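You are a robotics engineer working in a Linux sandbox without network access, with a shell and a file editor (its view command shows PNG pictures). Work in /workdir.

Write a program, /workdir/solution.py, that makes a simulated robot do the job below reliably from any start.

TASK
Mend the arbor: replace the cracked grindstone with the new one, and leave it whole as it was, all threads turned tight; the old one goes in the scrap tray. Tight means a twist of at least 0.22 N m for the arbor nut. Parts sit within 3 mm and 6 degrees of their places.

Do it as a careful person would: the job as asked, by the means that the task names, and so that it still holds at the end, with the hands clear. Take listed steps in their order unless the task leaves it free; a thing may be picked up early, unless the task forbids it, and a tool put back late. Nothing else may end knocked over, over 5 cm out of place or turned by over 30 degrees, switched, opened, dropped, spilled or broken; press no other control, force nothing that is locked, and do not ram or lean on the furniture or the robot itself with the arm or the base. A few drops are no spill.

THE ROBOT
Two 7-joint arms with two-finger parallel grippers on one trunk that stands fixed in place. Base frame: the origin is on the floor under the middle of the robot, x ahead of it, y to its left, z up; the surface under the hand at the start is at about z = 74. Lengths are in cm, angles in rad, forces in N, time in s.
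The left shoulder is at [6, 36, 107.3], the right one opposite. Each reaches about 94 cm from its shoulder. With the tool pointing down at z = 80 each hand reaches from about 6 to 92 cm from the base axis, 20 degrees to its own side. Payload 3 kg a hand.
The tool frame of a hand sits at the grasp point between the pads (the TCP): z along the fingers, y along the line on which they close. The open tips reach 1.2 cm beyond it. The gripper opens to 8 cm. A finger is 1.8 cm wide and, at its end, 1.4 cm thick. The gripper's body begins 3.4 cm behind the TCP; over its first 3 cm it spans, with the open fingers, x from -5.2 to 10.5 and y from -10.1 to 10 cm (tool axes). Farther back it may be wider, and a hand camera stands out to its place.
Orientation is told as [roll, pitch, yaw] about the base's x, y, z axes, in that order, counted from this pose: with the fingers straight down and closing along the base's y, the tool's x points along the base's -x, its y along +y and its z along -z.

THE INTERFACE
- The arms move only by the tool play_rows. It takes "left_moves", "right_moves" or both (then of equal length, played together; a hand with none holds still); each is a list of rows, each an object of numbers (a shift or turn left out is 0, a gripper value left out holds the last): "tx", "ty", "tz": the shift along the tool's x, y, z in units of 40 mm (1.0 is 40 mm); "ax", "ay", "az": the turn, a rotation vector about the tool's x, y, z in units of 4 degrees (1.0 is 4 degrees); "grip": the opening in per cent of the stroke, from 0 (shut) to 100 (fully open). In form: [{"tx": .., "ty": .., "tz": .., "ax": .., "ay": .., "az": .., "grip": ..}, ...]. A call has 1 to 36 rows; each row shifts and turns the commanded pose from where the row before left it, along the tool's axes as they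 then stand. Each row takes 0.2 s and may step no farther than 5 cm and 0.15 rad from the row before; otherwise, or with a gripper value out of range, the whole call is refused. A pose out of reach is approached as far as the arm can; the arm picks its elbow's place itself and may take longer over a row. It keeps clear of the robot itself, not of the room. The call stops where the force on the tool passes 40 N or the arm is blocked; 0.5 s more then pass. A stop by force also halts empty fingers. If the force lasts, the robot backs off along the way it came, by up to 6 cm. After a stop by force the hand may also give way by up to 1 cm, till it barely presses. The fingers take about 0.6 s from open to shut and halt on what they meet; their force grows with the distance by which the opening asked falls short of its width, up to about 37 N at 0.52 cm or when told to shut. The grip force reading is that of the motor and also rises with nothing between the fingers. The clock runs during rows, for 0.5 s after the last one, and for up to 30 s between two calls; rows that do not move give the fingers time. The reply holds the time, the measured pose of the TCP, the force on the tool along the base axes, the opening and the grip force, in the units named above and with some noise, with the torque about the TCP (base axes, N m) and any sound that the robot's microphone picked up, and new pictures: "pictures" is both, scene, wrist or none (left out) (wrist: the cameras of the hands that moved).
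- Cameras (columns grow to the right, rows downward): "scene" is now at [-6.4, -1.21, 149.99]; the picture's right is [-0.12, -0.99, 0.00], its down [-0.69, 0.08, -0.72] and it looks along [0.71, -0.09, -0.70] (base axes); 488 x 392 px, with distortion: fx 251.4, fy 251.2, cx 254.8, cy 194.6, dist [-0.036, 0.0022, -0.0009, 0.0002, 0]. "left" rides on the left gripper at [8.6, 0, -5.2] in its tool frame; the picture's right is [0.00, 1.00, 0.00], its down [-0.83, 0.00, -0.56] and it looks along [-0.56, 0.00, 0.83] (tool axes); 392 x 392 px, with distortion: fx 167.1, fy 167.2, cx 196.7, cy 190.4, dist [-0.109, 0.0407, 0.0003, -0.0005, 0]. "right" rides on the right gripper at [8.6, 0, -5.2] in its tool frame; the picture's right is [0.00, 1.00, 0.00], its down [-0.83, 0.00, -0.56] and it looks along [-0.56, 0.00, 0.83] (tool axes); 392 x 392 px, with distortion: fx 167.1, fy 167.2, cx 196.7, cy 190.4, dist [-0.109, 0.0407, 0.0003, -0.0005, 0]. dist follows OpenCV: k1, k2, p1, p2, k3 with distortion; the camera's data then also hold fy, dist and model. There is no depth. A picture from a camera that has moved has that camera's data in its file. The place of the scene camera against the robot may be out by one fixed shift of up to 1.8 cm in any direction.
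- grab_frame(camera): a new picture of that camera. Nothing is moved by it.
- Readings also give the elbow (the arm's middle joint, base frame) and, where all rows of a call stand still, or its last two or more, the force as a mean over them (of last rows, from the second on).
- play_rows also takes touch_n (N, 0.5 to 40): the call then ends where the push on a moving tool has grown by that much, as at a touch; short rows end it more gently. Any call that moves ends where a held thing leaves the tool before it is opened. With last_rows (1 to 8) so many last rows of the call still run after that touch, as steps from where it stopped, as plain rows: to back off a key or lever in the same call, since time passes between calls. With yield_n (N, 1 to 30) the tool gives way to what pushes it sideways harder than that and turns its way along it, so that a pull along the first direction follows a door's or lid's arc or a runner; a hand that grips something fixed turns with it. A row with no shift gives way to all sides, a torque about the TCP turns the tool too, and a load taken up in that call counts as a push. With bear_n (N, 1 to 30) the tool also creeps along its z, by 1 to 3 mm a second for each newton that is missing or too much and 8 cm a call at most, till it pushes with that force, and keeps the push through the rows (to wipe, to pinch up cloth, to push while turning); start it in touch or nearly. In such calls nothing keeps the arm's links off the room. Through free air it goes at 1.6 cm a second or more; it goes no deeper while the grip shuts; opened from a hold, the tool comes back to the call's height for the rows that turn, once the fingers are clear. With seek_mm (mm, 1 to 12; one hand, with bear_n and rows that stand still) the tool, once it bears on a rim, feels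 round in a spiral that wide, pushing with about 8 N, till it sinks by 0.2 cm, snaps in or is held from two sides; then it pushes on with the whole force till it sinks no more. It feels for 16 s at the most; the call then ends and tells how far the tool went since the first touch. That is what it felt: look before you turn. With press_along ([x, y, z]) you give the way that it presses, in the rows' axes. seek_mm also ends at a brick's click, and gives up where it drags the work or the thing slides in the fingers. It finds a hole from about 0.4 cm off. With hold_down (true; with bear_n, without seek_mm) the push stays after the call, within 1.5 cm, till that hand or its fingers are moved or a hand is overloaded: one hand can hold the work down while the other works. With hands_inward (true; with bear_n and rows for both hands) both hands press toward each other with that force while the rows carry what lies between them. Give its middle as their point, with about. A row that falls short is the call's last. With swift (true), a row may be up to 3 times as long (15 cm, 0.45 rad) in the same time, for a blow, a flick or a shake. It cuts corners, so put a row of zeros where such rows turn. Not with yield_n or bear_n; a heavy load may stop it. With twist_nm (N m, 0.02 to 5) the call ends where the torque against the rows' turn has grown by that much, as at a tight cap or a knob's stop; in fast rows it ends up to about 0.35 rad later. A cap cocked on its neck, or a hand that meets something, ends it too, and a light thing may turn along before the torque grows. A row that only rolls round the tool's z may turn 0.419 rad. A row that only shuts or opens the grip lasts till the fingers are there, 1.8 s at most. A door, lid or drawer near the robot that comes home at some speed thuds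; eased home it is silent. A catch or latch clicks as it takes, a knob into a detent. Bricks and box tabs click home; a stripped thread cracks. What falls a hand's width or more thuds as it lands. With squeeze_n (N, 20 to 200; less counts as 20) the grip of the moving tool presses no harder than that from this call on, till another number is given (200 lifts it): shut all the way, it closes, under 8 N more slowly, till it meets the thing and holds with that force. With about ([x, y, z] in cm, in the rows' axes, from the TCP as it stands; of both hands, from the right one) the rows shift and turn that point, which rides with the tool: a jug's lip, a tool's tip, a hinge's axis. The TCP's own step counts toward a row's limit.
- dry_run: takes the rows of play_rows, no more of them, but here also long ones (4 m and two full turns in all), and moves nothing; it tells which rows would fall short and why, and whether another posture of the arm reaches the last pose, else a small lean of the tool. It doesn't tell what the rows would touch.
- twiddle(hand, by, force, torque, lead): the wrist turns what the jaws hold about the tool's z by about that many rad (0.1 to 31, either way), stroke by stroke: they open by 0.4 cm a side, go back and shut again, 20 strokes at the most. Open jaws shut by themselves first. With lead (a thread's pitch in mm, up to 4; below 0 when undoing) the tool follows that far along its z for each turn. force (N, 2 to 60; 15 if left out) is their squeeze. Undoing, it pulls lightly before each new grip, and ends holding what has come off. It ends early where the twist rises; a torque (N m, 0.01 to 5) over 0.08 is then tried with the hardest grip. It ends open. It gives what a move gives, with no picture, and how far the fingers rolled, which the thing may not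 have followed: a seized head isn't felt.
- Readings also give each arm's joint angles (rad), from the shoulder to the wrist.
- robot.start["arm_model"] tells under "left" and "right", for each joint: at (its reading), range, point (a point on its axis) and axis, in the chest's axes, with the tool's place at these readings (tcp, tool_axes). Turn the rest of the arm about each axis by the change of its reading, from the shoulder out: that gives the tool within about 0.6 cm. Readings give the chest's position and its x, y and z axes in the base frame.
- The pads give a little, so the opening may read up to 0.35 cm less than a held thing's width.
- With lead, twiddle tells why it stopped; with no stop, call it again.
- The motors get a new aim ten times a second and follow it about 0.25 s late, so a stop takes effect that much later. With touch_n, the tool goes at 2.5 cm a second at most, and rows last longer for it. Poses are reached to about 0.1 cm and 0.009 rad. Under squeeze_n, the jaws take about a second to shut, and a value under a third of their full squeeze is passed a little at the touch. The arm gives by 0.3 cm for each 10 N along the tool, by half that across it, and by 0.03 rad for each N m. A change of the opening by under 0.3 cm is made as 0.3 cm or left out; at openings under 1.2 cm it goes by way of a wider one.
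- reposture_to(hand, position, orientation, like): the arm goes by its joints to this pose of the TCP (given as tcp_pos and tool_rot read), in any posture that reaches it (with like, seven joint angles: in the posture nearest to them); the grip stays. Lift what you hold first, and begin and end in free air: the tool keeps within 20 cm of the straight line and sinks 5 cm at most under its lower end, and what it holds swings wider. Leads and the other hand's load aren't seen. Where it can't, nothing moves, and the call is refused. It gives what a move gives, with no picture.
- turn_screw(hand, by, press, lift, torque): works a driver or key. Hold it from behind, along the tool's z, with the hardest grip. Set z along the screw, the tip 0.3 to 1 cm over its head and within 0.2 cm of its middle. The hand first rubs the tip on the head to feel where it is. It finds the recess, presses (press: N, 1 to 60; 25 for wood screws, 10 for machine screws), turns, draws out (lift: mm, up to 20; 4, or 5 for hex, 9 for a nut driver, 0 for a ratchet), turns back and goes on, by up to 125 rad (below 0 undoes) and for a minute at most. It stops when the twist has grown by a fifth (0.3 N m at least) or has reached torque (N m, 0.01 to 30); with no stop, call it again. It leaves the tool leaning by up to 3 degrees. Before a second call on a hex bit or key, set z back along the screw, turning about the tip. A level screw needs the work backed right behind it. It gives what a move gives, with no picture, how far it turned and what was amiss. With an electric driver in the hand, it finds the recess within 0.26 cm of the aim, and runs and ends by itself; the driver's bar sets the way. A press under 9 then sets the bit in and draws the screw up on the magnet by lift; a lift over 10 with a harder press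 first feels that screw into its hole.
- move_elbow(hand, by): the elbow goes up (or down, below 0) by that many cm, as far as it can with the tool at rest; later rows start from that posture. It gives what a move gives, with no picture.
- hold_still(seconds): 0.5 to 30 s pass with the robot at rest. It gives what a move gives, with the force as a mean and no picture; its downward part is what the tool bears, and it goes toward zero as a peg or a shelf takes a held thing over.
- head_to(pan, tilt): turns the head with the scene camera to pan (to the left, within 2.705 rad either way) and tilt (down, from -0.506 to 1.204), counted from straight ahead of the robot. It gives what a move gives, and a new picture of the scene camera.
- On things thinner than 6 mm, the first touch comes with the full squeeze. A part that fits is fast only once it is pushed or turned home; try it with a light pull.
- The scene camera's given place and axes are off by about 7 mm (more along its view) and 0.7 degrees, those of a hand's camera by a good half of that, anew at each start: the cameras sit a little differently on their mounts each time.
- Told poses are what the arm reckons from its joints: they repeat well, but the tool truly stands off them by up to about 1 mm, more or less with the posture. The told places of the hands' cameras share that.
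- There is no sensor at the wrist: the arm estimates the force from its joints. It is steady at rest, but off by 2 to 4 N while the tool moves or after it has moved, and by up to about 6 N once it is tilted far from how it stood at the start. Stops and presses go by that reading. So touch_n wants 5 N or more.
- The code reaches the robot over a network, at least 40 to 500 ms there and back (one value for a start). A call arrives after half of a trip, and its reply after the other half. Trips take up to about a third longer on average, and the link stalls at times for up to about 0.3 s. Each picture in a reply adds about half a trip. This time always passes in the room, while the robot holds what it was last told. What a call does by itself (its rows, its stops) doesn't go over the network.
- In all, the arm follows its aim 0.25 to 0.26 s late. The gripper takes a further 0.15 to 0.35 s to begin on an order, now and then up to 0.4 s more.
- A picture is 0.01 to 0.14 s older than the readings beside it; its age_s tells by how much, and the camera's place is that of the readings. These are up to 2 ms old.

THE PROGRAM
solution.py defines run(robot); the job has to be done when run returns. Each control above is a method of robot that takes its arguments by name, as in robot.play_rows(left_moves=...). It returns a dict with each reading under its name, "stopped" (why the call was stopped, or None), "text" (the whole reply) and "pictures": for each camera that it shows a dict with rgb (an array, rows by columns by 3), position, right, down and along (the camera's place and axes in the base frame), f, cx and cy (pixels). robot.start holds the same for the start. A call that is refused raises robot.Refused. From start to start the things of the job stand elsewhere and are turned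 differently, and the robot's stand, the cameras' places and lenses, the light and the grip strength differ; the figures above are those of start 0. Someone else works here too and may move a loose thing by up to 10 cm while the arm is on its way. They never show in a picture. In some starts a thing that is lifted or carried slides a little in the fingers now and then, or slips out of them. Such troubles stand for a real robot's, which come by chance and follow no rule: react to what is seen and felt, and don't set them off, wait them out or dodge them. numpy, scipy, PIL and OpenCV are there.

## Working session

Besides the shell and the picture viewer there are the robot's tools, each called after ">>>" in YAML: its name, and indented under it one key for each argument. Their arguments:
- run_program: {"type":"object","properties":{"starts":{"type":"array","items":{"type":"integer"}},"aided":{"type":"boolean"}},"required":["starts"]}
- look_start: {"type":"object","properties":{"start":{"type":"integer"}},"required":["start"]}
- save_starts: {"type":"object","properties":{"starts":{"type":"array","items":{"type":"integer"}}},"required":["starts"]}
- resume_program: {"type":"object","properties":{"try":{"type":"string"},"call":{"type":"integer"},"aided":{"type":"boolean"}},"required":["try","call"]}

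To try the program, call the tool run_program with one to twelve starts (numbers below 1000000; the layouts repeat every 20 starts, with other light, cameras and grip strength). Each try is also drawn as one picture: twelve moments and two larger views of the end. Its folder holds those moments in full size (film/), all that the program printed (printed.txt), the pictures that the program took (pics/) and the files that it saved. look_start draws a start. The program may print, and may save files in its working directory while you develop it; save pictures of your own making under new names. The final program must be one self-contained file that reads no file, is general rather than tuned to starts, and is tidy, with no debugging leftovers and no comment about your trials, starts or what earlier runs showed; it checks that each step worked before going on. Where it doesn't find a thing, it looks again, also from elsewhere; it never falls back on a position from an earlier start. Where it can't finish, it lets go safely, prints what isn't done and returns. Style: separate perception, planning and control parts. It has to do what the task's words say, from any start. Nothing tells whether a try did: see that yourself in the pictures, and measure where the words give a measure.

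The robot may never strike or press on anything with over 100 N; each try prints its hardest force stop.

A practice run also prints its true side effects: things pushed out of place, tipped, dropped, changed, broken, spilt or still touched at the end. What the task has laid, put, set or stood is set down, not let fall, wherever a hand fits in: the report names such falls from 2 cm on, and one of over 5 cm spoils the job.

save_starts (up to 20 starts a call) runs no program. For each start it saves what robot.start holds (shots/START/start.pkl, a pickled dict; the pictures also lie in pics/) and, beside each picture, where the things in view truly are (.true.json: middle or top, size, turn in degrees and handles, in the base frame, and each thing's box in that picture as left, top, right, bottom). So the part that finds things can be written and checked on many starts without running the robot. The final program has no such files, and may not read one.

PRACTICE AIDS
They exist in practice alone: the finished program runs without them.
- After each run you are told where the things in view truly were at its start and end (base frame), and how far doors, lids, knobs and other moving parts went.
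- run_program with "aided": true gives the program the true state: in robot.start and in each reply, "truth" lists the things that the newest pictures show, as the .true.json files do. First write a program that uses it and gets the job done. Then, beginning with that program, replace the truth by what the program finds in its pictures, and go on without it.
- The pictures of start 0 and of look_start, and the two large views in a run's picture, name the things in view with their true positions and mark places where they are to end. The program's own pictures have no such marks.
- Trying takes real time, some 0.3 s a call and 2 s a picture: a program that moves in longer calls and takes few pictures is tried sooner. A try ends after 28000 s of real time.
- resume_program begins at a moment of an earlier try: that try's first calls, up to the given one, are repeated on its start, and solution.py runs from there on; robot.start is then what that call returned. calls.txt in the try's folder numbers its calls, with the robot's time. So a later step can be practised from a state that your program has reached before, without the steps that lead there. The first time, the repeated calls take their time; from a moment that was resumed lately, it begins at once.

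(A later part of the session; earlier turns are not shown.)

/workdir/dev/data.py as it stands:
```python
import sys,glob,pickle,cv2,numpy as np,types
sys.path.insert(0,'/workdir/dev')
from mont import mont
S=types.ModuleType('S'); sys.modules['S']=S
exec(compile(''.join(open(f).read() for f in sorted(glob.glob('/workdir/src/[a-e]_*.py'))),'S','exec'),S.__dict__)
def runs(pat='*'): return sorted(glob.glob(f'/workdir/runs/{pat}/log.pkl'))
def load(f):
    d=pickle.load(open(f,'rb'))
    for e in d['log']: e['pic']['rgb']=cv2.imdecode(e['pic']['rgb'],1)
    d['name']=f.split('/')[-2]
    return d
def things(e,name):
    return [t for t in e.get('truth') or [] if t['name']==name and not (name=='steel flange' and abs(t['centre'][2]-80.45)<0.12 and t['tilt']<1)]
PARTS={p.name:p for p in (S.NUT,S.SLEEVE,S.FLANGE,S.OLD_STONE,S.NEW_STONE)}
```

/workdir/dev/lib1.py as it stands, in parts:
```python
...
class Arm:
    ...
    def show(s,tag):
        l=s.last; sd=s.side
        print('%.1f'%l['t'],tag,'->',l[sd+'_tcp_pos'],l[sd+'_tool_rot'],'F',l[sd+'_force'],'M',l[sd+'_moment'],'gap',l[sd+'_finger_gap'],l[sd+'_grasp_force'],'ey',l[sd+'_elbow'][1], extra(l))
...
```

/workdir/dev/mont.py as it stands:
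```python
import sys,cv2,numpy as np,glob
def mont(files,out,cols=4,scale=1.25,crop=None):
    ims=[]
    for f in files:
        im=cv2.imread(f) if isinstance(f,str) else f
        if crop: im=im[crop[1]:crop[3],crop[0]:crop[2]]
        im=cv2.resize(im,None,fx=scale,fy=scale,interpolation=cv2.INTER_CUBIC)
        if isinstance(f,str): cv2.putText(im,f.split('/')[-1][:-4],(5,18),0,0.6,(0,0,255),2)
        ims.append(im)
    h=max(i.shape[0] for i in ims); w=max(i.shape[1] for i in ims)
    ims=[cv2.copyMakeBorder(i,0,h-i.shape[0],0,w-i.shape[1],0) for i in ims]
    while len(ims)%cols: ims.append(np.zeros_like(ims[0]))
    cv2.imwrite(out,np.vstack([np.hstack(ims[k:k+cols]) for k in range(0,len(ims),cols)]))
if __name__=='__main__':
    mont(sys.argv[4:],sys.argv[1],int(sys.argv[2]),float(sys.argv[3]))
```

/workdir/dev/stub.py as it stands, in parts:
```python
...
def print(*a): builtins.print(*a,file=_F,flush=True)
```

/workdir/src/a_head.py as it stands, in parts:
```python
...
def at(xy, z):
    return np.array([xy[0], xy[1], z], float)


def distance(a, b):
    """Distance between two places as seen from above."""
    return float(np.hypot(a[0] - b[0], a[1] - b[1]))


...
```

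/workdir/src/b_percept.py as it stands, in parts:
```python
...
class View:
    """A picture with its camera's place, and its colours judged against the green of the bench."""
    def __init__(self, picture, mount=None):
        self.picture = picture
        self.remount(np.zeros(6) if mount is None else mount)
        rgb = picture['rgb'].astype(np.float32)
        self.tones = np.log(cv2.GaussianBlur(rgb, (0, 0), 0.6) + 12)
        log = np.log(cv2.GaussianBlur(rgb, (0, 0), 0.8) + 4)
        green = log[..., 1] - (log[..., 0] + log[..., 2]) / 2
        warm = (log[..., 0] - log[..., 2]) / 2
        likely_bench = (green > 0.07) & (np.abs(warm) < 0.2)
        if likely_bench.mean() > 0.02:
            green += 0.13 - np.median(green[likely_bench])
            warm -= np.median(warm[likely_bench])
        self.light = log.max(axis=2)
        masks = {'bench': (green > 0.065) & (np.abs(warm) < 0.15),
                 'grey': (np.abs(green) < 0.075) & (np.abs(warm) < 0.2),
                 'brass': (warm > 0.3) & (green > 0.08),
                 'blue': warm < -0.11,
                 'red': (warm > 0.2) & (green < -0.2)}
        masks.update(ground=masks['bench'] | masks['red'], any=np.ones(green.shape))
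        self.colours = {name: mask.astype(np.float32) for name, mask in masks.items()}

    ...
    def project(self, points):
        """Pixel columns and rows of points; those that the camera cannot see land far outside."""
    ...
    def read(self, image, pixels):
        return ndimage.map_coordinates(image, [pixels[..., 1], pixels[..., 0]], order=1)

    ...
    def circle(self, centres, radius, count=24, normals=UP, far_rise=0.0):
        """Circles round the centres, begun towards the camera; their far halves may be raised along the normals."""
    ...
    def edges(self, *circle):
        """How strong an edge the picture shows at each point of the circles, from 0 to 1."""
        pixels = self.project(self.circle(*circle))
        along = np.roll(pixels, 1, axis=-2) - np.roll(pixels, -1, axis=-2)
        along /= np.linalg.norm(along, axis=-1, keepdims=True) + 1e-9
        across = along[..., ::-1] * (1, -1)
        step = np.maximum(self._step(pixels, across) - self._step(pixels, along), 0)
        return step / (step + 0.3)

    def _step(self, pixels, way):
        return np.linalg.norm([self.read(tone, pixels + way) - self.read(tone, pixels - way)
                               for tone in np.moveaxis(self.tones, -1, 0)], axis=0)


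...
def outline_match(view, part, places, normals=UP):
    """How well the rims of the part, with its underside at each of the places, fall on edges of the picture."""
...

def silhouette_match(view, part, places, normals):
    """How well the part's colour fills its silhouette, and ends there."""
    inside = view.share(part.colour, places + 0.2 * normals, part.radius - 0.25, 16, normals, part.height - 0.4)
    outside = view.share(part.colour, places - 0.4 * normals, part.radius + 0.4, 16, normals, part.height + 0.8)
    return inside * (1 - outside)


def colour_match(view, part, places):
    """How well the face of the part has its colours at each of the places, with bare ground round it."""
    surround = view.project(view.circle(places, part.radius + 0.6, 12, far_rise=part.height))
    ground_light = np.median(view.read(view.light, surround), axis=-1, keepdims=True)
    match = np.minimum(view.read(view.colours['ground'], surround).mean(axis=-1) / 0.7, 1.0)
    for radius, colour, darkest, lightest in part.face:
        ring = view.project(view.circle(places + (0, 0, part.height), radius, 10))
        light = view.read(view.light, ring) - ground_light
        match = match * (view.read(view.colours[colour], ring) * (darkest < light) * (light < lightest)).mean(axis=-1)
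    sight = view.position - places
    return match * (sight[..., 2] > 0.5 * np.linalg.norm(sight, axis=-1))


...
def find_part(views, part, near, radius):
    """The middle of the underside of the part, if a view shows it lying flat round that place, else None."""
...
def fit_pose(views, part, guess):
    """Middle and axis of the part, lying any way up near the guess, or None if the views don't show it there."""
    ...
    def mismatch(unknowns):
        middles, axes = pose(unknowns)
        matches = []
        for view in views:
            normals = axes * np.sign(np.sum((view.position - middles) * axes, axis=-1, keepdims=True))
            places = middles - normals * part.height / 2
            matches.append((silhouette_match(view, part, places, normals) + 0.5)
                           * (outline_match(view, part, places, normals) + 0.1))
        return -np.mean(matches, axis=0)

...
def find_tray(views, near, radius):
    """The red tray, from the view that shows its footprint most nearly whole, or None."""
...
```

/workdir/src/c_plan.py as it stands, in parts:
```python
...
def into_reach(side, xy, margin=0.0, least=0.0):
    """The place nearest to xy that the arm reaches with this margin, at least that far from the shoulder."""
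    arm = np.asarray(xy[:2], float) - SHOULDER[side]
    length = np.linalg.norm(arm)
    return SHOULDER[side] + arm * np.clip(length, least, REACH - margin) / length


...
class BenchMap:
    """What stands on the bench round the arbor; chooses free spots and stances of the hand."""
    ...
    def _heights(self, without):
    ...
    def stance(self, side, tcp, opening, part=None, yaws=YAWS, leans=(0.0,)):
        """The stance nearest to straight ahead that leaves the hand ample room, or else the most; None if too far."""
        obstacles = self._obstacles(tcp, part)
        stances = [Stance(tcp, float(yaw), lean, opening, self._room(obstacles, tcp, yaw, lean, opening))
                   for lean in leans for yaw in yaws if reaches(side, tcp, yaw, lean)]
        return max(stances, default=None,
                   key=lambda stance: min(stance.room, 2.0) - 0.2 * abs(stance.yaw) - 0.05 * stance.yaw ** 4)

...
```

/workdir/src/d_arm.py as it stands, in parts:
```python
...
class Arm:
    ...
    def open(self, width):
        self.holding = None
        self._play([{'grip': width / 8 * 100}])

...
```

```bash
cd /workdir && for s in 22 28 30; do echo == $s; grep -E "##|seize|fit_pose|newcomers| de |> retr|!!" runs/031_start$s/notes.txt | cut -c1-170 | tail -24; done; echo; grep -E "##|seize|fit_pose|newcomers|> retr|!!" runs/031_start26/notes.txt | cut -c1-170 | head -24
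```

```text
== 22
131 ## truth [([71.0, 0.9, 75.7], 90)]
137    newcomers [[71.1, 1.6]]
148    de 0.77 [70.98  0.99  0.09  1.55  0.96]
148    fit_pose arbor nut [71.11  1.61 75.19] -> [[70.98  0.99 75.8 ],[0.57 0.82 0.02]]
148 ## truth [([71.0, 0.9, 75.7], 90)] rel [-0.53 16.98]
148 > retrieve right arbor nut [70.98  0.99 75.8 ] [0.57 0.82 0.02]
156    seize right arbor nut [70.98  0.99 76.1 ] 3.40 -> True
181    seize right arbor nut [ 71.74 -31.52  75.4 ] -> True
199 ## DROP spacer sleeve at [-6.13  0.08]
212 ## truth [([65.3, -15.9, 74.7], 0)] rel [-6.24  0.06]
212 > retrieve right spacer sleeve [ 65.27 -15.93  74.7 ] [0. 0. 1.]
219    seize right spacer sleeve [ 65.27 -15.93  75.65] 2.20 -> True
241    seize right spacer sleeve [ 60.6  -27.06  75.4 ] -> True
259 ## DROP steel flange at [-1.59  0.78]
269 ## truth [([56.4, -12.9, 74.4], 180)]
275    newcomers [[60.3, -26.8], [55.5, -13.2], [106.7, 6.8], [114.3, 12.0]]
284    de 1.10 [ 56.39 -12.92   0.     0.04  -2.42]
284    fit_pose steel flange [ 55.51 -13.19  75.33] -> [[ 56.39 -12.92  74.52],[-0.03 -0.03  1.  ]]
284 ## truth [([56.4, -12.9, 74.4], 180)] rel [-15.12   3.08]
284 > retrieve right steel flange [ 56.39 -12.92  74.52] [-0.03 -0.03  1.  ]
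293    seize right steel flange [ 56.39 -12.92  75.4 ] 3.80 -> True
314    seize right steel flange [ 70.47 -40.46  75.4 ] -> True
333 ## DROP cracked grindstone at [-3.09  6.32]
380 !! Trouble the fingers get no hold of the cracked grindstone in carry [('right', array([66.63, -9.41, 81.81]), 7.41, None), ('left', array([ 42.  ,  38.01, 109.97]), 
== 28
183    newcomers [[69.3, -7.0], [118.5, -41.0], [118.5, -55.4], [113.7, -55.0], [120.9, -56.6]]
192    de 0.53 [68.52 -7.26  0.    1.33 -0.03]
192    fit_pose spacer sleeve [69.3  -6.96 74.77] -> [[68.52 -7.26 75.23],[ 0.97 -0.03  0.23]]
192 ## truth [([68.4, -7.4, 74.7], 0)] rel [-7.98  3.71]
192 > retrieve right spacer sleeve [68.52 -7.26 75.23] [ 0.97 -0.03  0.23]
201    seize right spacer sleeve [68.52 -7.26 75.53] 2.20 -> True
221    seize right spacer sleeve [ 68.46 -24.55  75.4 ] -> True
239 ## DROP steel flange at [-1.45  0.31]
252 ## truth [([71.7, -9.8, 75.0], 17)] rel [-4.62  1.09]
252 > retrieve right steel flange [71.88 -9.88 74.45] [0. 0. 1.]
260    seize right steel flange [71.88 -9.88 75.65] 3.80 -> False
263 ## truth [([71.7, -9.8, 75.0], 17)] rel [-4.61  1.09]
263 > retrieve right steel flange [71.88 -9.87 74.45] [0. 0. 1.]
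269    seize right steel flange [71.88 -9.87 75.65] 3.80 -> False
273 ## truth [([71.7, -9.8, 75.0], 17)] rel [-4.59  1.05]
273 > retrieve right steel flange [71.91 -9.91 74.45] [0. 0. 1.]
279    seize right steel flange [71.91 -9.91 75.65] 3.80 -> False
282 ## truth [([71.7, -9.8, 75.0], 17)] rel [-4.63  1.09]
282 > retrieve right steel flange [71.86 -9.87 74.45] [0. 0. 1.]
289    seize right steel flange [71.86 -9.87 75.65] 3.80 -> False
292 ## truth [([71.7, -9.8, 75.0], 17)] rel [-4.61  1.07]
292 > retrieve right steel flange [71.88 -9.89 74.45] [0. 0. 1.]
299    seize right steel flange [71.88 -9.89 75.65] 3.80 -> False
299 !! Trouble the fingers get no hold of the steel flange in carry [('right', array([72.02, -9.9 , 91.06]), 5.59, None), ('left', array([ 41.96,  37.93, 109.98]), 7.99, 
== 30
119 ## DROP arbor nut at [-1.59  1.76]
145    seize right arbor nut [59.68 -1.29 75.4 ] -> True
166 ## DROP spacer sleeve at [-6.05 -3.74]
172 ## truth [([60.5, -14.7, 74.7], 0)] rel [-5.89 -3.67]
172 > retrieve right spacer sleeve [ 60.65 -14.66  74.7 ] [0. 0. 1.]
179    seize right spacer sleeve [ 60.65 -14.66  75.65] 2.20 -> True
211    seize right spacer sleeve [ 70.05 -33.75  75.4 ] -> True
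229 ## DROP steel flange at [ 0.52 -2.25]
254    seize right steel flange [ 67.76 -19.66  75.4 ] -> True
277 ## DROP cracked grindstone at [-1.98  5.36]
299    seize right cracked grindstone [54.03  2.33 76.7 ] -> True
335    seize right new grindstone [ 70.86 -23.48  76.7 ] -> True
339 ## DROP new grindstone at [-0.11 -1.75]
391 !! Trouble the fingers get no hold of the new grindstone in carry [('right', array([ 65.82, -17.23,  81.81]), 7.37, None), ('left', array([ 41.98,  38.05, 109.99]), 8

117 ## DROP arbor nut at [-4.56  3.48]
129 ## truth [([23.4, 5.5, 0.7], 0)]
135    newcomers []
137    newcomers []
141    newcomers [[83.3, -27.8], [87.3, -5.0], [95.3, -14.2]]
151    fit_pose arbor nut [ 83.27 -27.78  75.19] -> None
160    fit_pose arbor nut [87.27 -4.98 75.19] -> None
164    newcomers [[83.3, -27.8], [87.3, -5.0], [85.7, -25.4], [95.3, -14.2], [89.3, -1.8]]
177    fit_pose arbor nut [89.27 -1.78 75.19] -> None
181    newcomers [[83.3, -27.8], [87.3, -5.0], [85.7, -25.4], [95.3, -14.2], [84.5, -21.8], [96.5, -10.2], [99.3, -9.4], [89.3, -1.8]]
192    newcomers [[83.3, -27.8], [87.3, -5.0], [85.7, 1.8], [85.7, -25.4], [95.3, -14.2], [84.5, -21.8], [90.5, -2.2], [82.1, -22.2]]
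202    fit_pose arbor nut [85.67  1.82 75.19] -> None
206    fit_pose arbor nut [ 82.07 -22.18  75.19] -> [[ 81.25 -23.44  77.49],[-0.29  0.41  0.86]]
206 ## truth [([23.4, 5.5, 0.7], 0)] rel [ 14.79 -12.46]
206 > retrieve right arbor nut [ 81.25 -23.44  77.49] [-0.29  0.41  0.86]
214    seize right arbor nut [ 81.25 -23.44  77.64] 3.40 -> False
215 ## truth [([23.4, 5.5, 0.7], 0)]
221    newcomers []
223    newcomers []
227    newcomers [[83.3, -27.8], [87.3, -5.0], [95.3, -14.2]]
237    fit_pose arbor nut [ 83.27 -27.78  75.19] -> None
245    fit_pose arbor nut [87.27 -4.98 75.19] -> None
250    newcomers [[83.3, -27.8], [87.3, -5.0], [85.7, -25.4], [95.3, -14.2], [89.3, -1.8]]
263    fit_pose arbor nut [89.27 -1.78 75.19] -> None
```

```bash
cd /workdir && cat > dev/crops.py <<'EOF'
import sys; sys.path.insert(0,'/workdir/dev')
from data import *
# crops.py run part tags lo hi
ims=[]; part=sys.argv[2]; lo,hi=int(sys.argv[4]),int(sys.argv[5]); W=int(sys.argv[6]) if len(sys.argv)>6 else 60
for f in runs(sys.argv[1]):
    for e in load(f)['log']:
        if e['tag'] in sys.argv[3].split(',') and things(e,part) and lo<=e['call']<=hi:
            t=things(e,part)[0]; v=S.View(e['pic'],e['mount']); u,w=v.project(t['centre'])
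            if not (0<u<392 and 0<w<392): continue
            im=cv2.getRectSubPix(e['pic']['rgb'],(W,W),(u,w)); im=cv2.resize(im[...,::-1],(180,180),interpolation=cv2.INTER_CUBIC)
            cv2.putText(im,'%d t%d'%(e['call'],t['tilt']),(2,14),0,0.5,(0,0,255),1); ims.append(im)
mont(ims[:28],'view/a.png',7,1)
EOF
python3 dev/crops.py 031_start31 "spacer sleeve" look_at,pick_up,look_from 240 320
```

```text
(no output)
```

View /workdir/view/a.png

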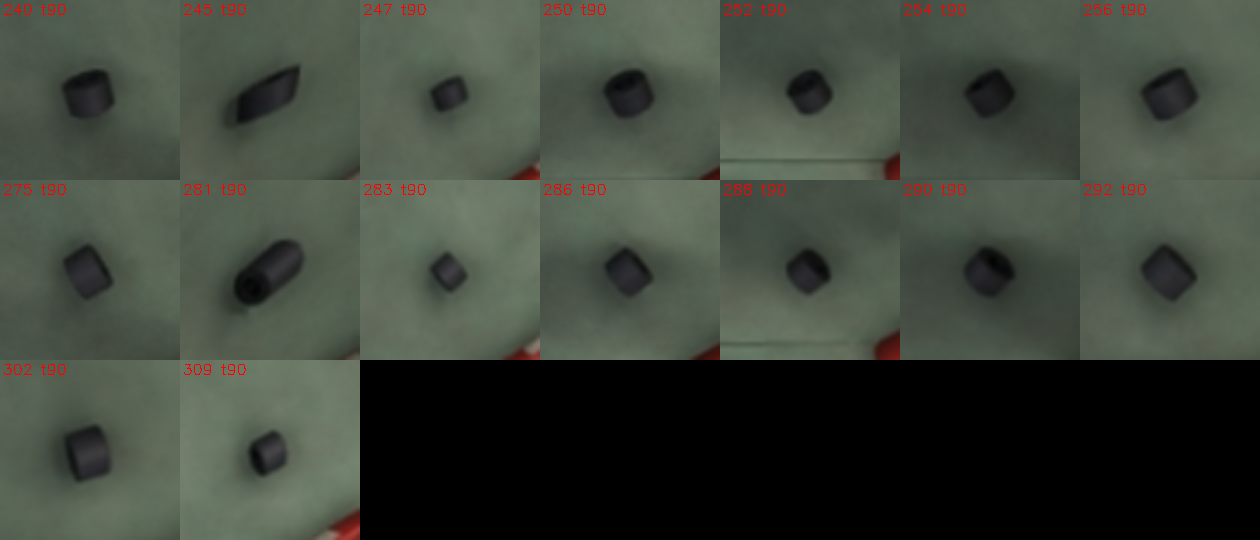

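```bash
cd /workdir && cat > dev/show.py <<'EOF'
import sys; sys.path.insert(0,'/workdir/dev')
from data import *
# show.py run call,call,... [colour]
d=load(runs(sys.argv[1])[0]); ims=[]
for c in map(int,sys.argv[2].split(',')):
    e=min(d['log'],key=lambda e:abs(e['call']-c)); im=e['pic']['rgb'][...,::-1].copy()
    cv2.putText(im,'%d'%e['call'],(2,14),0,0.5,(0,0,255),1); ims.append(im)
    if len(sys.argv)>3:
        v=S.View(e['pic'],e['mount']); m=np.zeros_like(im)
        for n,col in dict(bench=(0,120,0),grey=(200,200,200),brass=(0,200,255),blue=(255,80,0),red=(0,0,200)).items(): m[v.colours[n]>0]=col
        ims.append(m)
mont(ims,'view/a.png',4 if len(ims)>3 else len(ims),1)
EOF
python3 dev/show.py 031_start21 187,193 c; cp view/a.png view/b.png; python3 dev/show.py 031_start22 340,380 c
```

```text
(no output)
```

View /workdir/view/b.png

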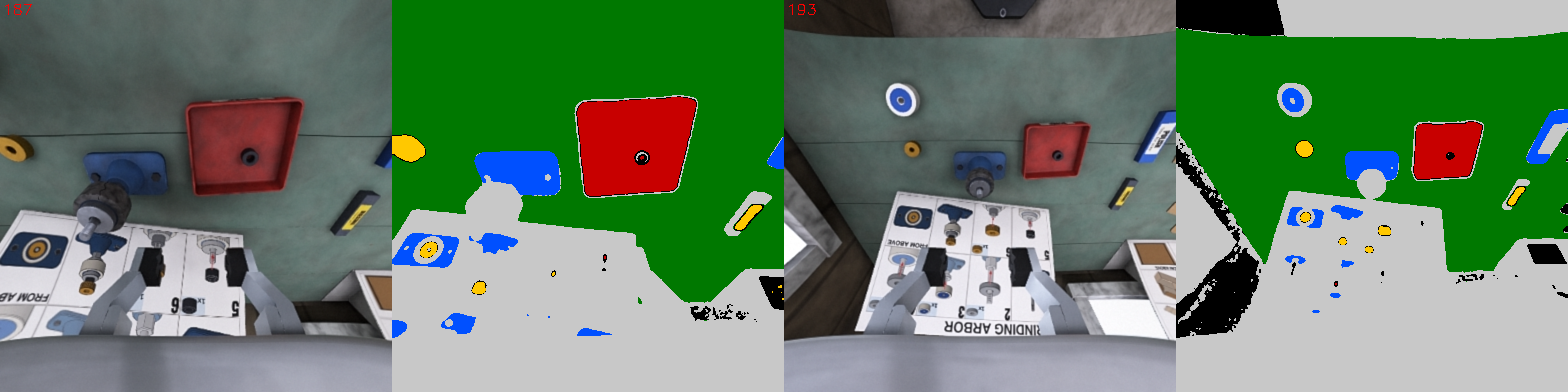

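View /workdir/view/a.png

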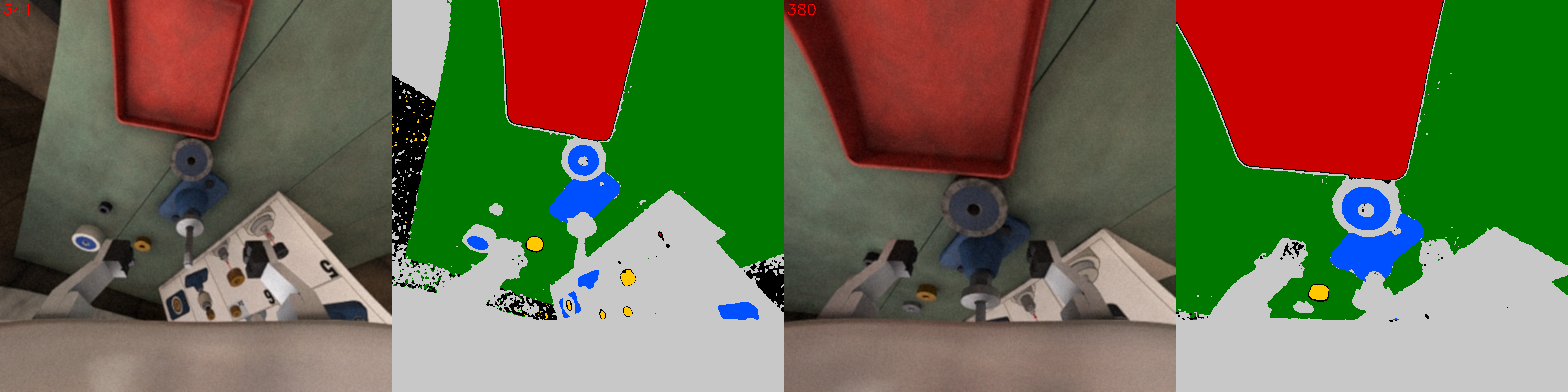

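```bash
cd /workdir && cat > dev/maps.py <<'EOF'
import sys; sys.path.insert(0,'/workdir/dev')
from data import *
ims=[]
for f in sum((runs(p) for p in sys.argv[1:]),[]):
    d=load(f); L=d['log']; axis=d['axis']
    i=[k for k,e in enumerate(L) if e['tag']=='look_from' and e['mount'] is not None][:3]
    views=[S.View(L[k]['pic'],L[k]['mount']) for k in i]
    stone=S.find_part(views,S.NEW_STONE,S.at(axis,74),45); tray=S.find_tray(views,axis,55)
    if stone is None or tray is None: print(f,'none'); continue
    m=S.BenchMap(axis,views,tray,{S.NEW_STONE:stone},set())
    h=m._heights(None); im=cv2.applyColorMap(np.uint8(np.sqrt(h/40)*255),cv2.COLORMAP_JET); im[m.bare&(h==0)]=(60,120,60)
    im=cv2.resize(im[::-1,::-1],None,fx=1.5,fy=1.5,interpolation=cv2.INTER_NEAREST); cv2.putText(im,d['name'],(2,14),0,0.45,(255,255,255),1); ims.append(im)
mont(ims,'view/a.png',4,1)
EOF
python3 dev/maps.py '031*' '030*'; python3 - <<'EOF'
import sys; sys.path.insert(0,'/workdir/dev')
from data import *
d=load(runs('031_start21')[0])
for c in (187,193):
    e=min(d['log'],key=lambda e:abs(e['call']-c)); v=S.View(e['pic'],e['mount']); t=things(e,'spacer sleeve')[0]
    u,w=np.round(v.project(t['centre'])).astype(int); print(e['pic']['rgb'][w,u-10:u+11].T, np.exp(np.median(v.light[v.colours['bench']>0])))
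EOF
```

```text
[[84 59 32 30 45 49 50 48 39 32 32 29 18 12 12 27 48 56 60 72 97]
 [36 23 10 18 39 47 48 43 30 19 16 14  8  5  7 24 46 52 48 43 51]
 [37 25 13 23 45 54 56 50 35 22 18 17 11  8 11 30 53 59 55 48 53]] 104.513855
[[150 143 136 128 113  56  33  48  63  60  45  26   8  18  52  75 103 131
  143 145 144]
 [ 59  56  51  51  51  16  12  39  58  54  37  19   3  15  44  52  56  64
   62  61  59]
 [ 58  56  53  53  52  18  16  46  66  62  43  24   8  21  52  60  63  66
   63  62  61]] 106.107376
```

View /workdir/view/a.png

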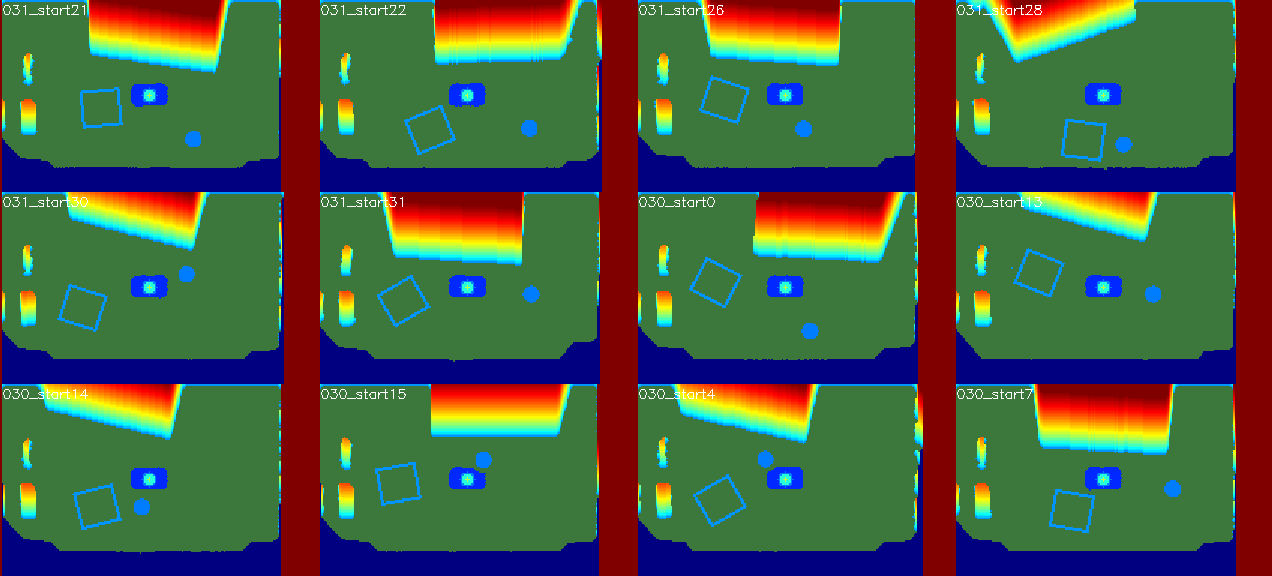

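```bash
cd /workdir && ls runs/031_start21/film | tail -4; python3 - <<'EOF'
import sys; sys.path.insert(0,'/workdir/dev')
from data import *
d=load(runs('031_start21')[0]); L=d['log']; axis=d['axis']
i=[k for k,e in enumerate(L) if e['tag']=='look_from' and e['mount'] is not None][:3]
views=[S.View(L[k]['pic'],L[k]['mount']) for k in i]
stone=S.find_part(views,S.NEW_STONE,S.at(axis,74),45); tray=S.find_tray(views,axis,55)
m=S.BenchMap(axis,views,tray,{S.NEW_STONE:stone},set())
for o in S.INSPECTION_OFFSETS: print(m.stance('right',S.at(S.into_reach('right',np.array([75.3,-53.8])+o,1),91.1),8.0))
print(m.y[m.bare].min())
EOF
```

```text
08_231s.png
09_291s.png
10_341s.png
11_417s.png
Stance(tcp=array([ 72.3, -58.8,  91.1]), yaw=2.220446049250313e-15, lean=0.0, opening=8.0, room=-4.190697598102483)
Stance(tcp=array([ 67.3, -53.8,  91.1]), yaw=2.220446049250313e-15, lean=0.0, opening=8.0, room=-3.2069198672666097)
Stance(tcp=array([ 72.3, -48.8,  91.1]), yaw=-1.4999999999999991, lean=0.0, opening=8.0, room=0.8862660477497342)
Stance(tcp=array([ 77.3, -53.8,  91.1]), yaw=2.220446049250313e-15, lean=0.0, opening=8.0, room=-3.2069198672666097)
-54.49308013273339
```

View /workdir/runs/031_start21/film.png

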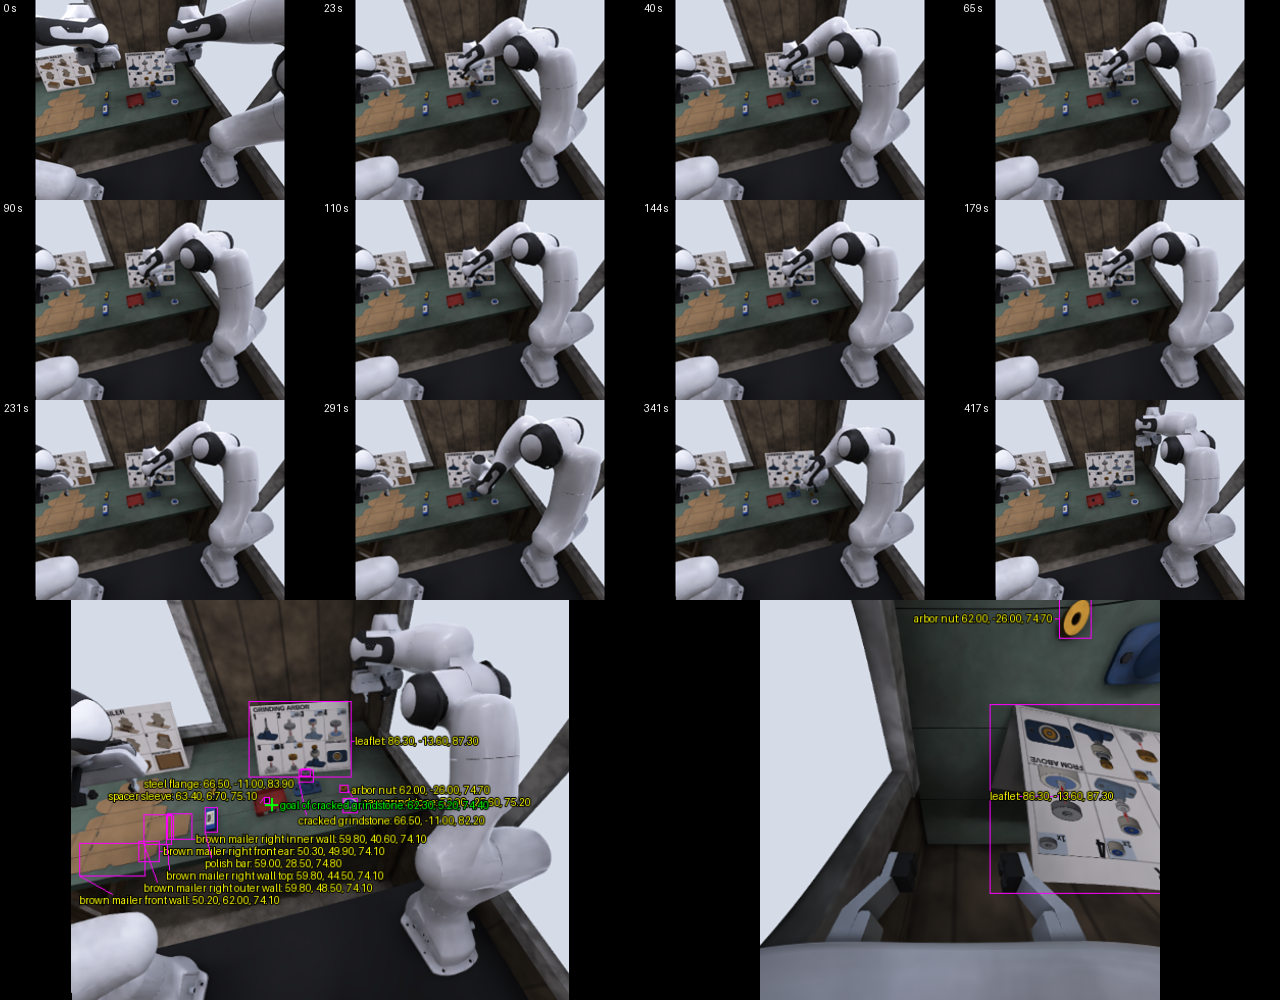

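```bash
cd /workdir && python3 - <<'EOF'
p='src/b_percept.py'; s=open(p).read()
def rep(a,b):
    global s
    assert s.count(a)==1,(s.count(a),a); s=s.replace(a,b)
a=s.index('def silhouette_match'); b=s.index('def colour_match')
s=s[:a]+'''def silhouette_match(view, part, middles, axes):
    """How well the silhouette of the part is filled with its colour, and how sharply it ends."""
    angles = np.arange(24) * np.pi / 12
    ways = np.stack([np.cos(angles), np.sin(angles)], axis=-1)
    centres = view.project(middles)[..., None, :]
    rims = np.concatenate([view.circle(middles + end * part.height * axes, part.radius - 0.04, 20, axes)
                           for end in (-0.5, 0.5)], axis=-2)
    extents = ((view.project(rims) - centres) @ ways.T).max(axis=-2, keepdims=True)
    border = centres + ways * (extents / np.maximum(ways @ ways.T, 1e-3)).min(axis=-1, keepdims=True)
    inside, outside = (view.read(view.colours[part.colour], border + pixels * ways) for pixels in (-2.0, 3.0))
    step = view.step(border, ways)
    return np.mean(inside * (1 - 0.5 * outside) * (0.5 + step / (step + 1.0)), axis=-1)


'''+s[b:]
s=s.replace('self._step(','self.step(')
rep('''    def _step(self, pixels, way):
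''','''    def step(self, pixels, way):
        """How much the colour changes at the pixels along that way."""
''')
rep('''            places = middles - normals * part.height / 2
            matches.append((silhouette_match(view, part, places, normals) + 0.5)
                           * (outline_match(view, part, places, normals) + 0.1))
''','''            matches.append(silhouette_match(view, part, middles, axes)
                           + outline_match(view, part, middles - normals * part.height / 2, normals))
''')
rep('''        if likely_bench.mean() > 0.02:
            green += 0.13 - np.median(green[likely_bench])
            warm -= np.median(warm[likely_bench])
        self.light = log.max(axis=2)
''','''        self.light = log.max(axis=2)
        if likely_bench.mean() > 0.02:
            green += 0.13 - np.median(green[likely_bench])
            warm -= np.median(warm[likely_bench])
            self.light -= np.median(self.light[likely_bench])
        dark = (self.light < -0.6) & (green < 0.065) & (green > -0.3) & (warm > -0.11)
''')
rep("(np.abs(green) < 0.075) & (np.abs(warm) < 0.2),","(np.abs(green) < 0.075) & (np.abs(warm) < 0.2) | dark,")
open(p,'w').write(s)
EOF
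cat > dev/p6.py <<'EOF'
import sys,time; sys.path.insert(0,'/workdir/dev')
from data import *
np.set_printoptions(suppress=True,precision=2,linewidth=200)
_de=S.optimize.differential_evolution; last=[0]
def de(*a,**k):
    r=_de(*a,**k); last[0]=r; return r
S.optimize.differential_evolution=de
ims=[]
for f in sum((runs(p) for p in sys.argv[1:]),[]):
    d=load(f); L=d['log']; groups=[]
    for k,e in enumerate(L):
        if e['tag'] in('look_at','inspect') and not e['holding']:
            if groups and groups[-1][-1]==k-1 and len(groups[-1])<4: groups[-1].append(k)
            else: groups.append([k])
    for g in groups:
        if len(g)<2: continue
        views=[S.View(L[k]['pic'],L[k]['mount']) for k in g]; mid=np.mean([L[k]['tcp'][:2] for k in g],axis=0)+(3,0)
        for name,part in PARTS.items():
            ts=[t for t in things(L[g[-1]],name) if t['centre'][2]<79 and S.distance(t['centre'],mid)<4]
            if not ts: continue
            t=ts[0]; guess=np.array(t['centre'])+(0.6,-0.5,0); t0=time.time()
            S.fit_pose(views,part,guess); x=last[0].x
            print(d['name'],L[g[0]]['call'],name[-6:],t['centre'],'tilt',t['tilt'],'| %.2f'%-last[0].fun,'err',x[:2]-t['centre'][:2],'lift %.2f tilt %d az %d'%(x[2],np.degrees(x[3]),np.degrees(x[4])),'%.1fs'%(time.time()-t0),flush=True)
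EOF
python3 dev/p6.py '031*' '027*' '026*'
```

```text
031_start22 140 or nut [71.0, 0.9, 75.7] tilt 90 | 1.23 err [-0.01  0.1 ] lift 0.05 tilt 88 az 55 2.6s
031_start22 278 flange [56.4, -12.9, 74.4] tilt 180 | 1.46 err [-0.01  0.05] lift 0.00 tilt 2 az -164 2.5s
031_start28 186 sleeve [68.4, -7.4, 74.7] tilt 0 | 0.90 err [ 0.44 -0.  ] lift 0.00 tilt 64 az 0 3.2s
031_start31 140 or nut [51.6, 7.1, 74.7] tilt 180 | 1.61 err [ 0.1  -0.09] lift 0.05 tilt 1 az -156 2.7s
031_start31 214 sleeve [50.2, 3.0, 75.1] tilt 90 | 1.38 err [ 0.18 -0.03] lift 0.02 tilt 89 az -82 3.4s
031_start31 250 sleeve [34.0, -1.2, 75.1] tilt 90 | 1.53 err [0.2 0. ] lift 0.04 tilt 86 az 28 3.2s
031_start31 286 sleeve [33.8, -0.6, 75.1] tilt 90 | 1.49 err [ 0.17 -0.03] lift 0.02 tilt 88 az -44 3.3s
```

```bash
cd /workdir && python3 dev/show.py 031_start28 186,188,190,192 c; python3 -c "
import cv2; im=cv2.imread('/workdir/view/a.png'); print(im.shape)"
```

```text
(784, 1568, 3)
```

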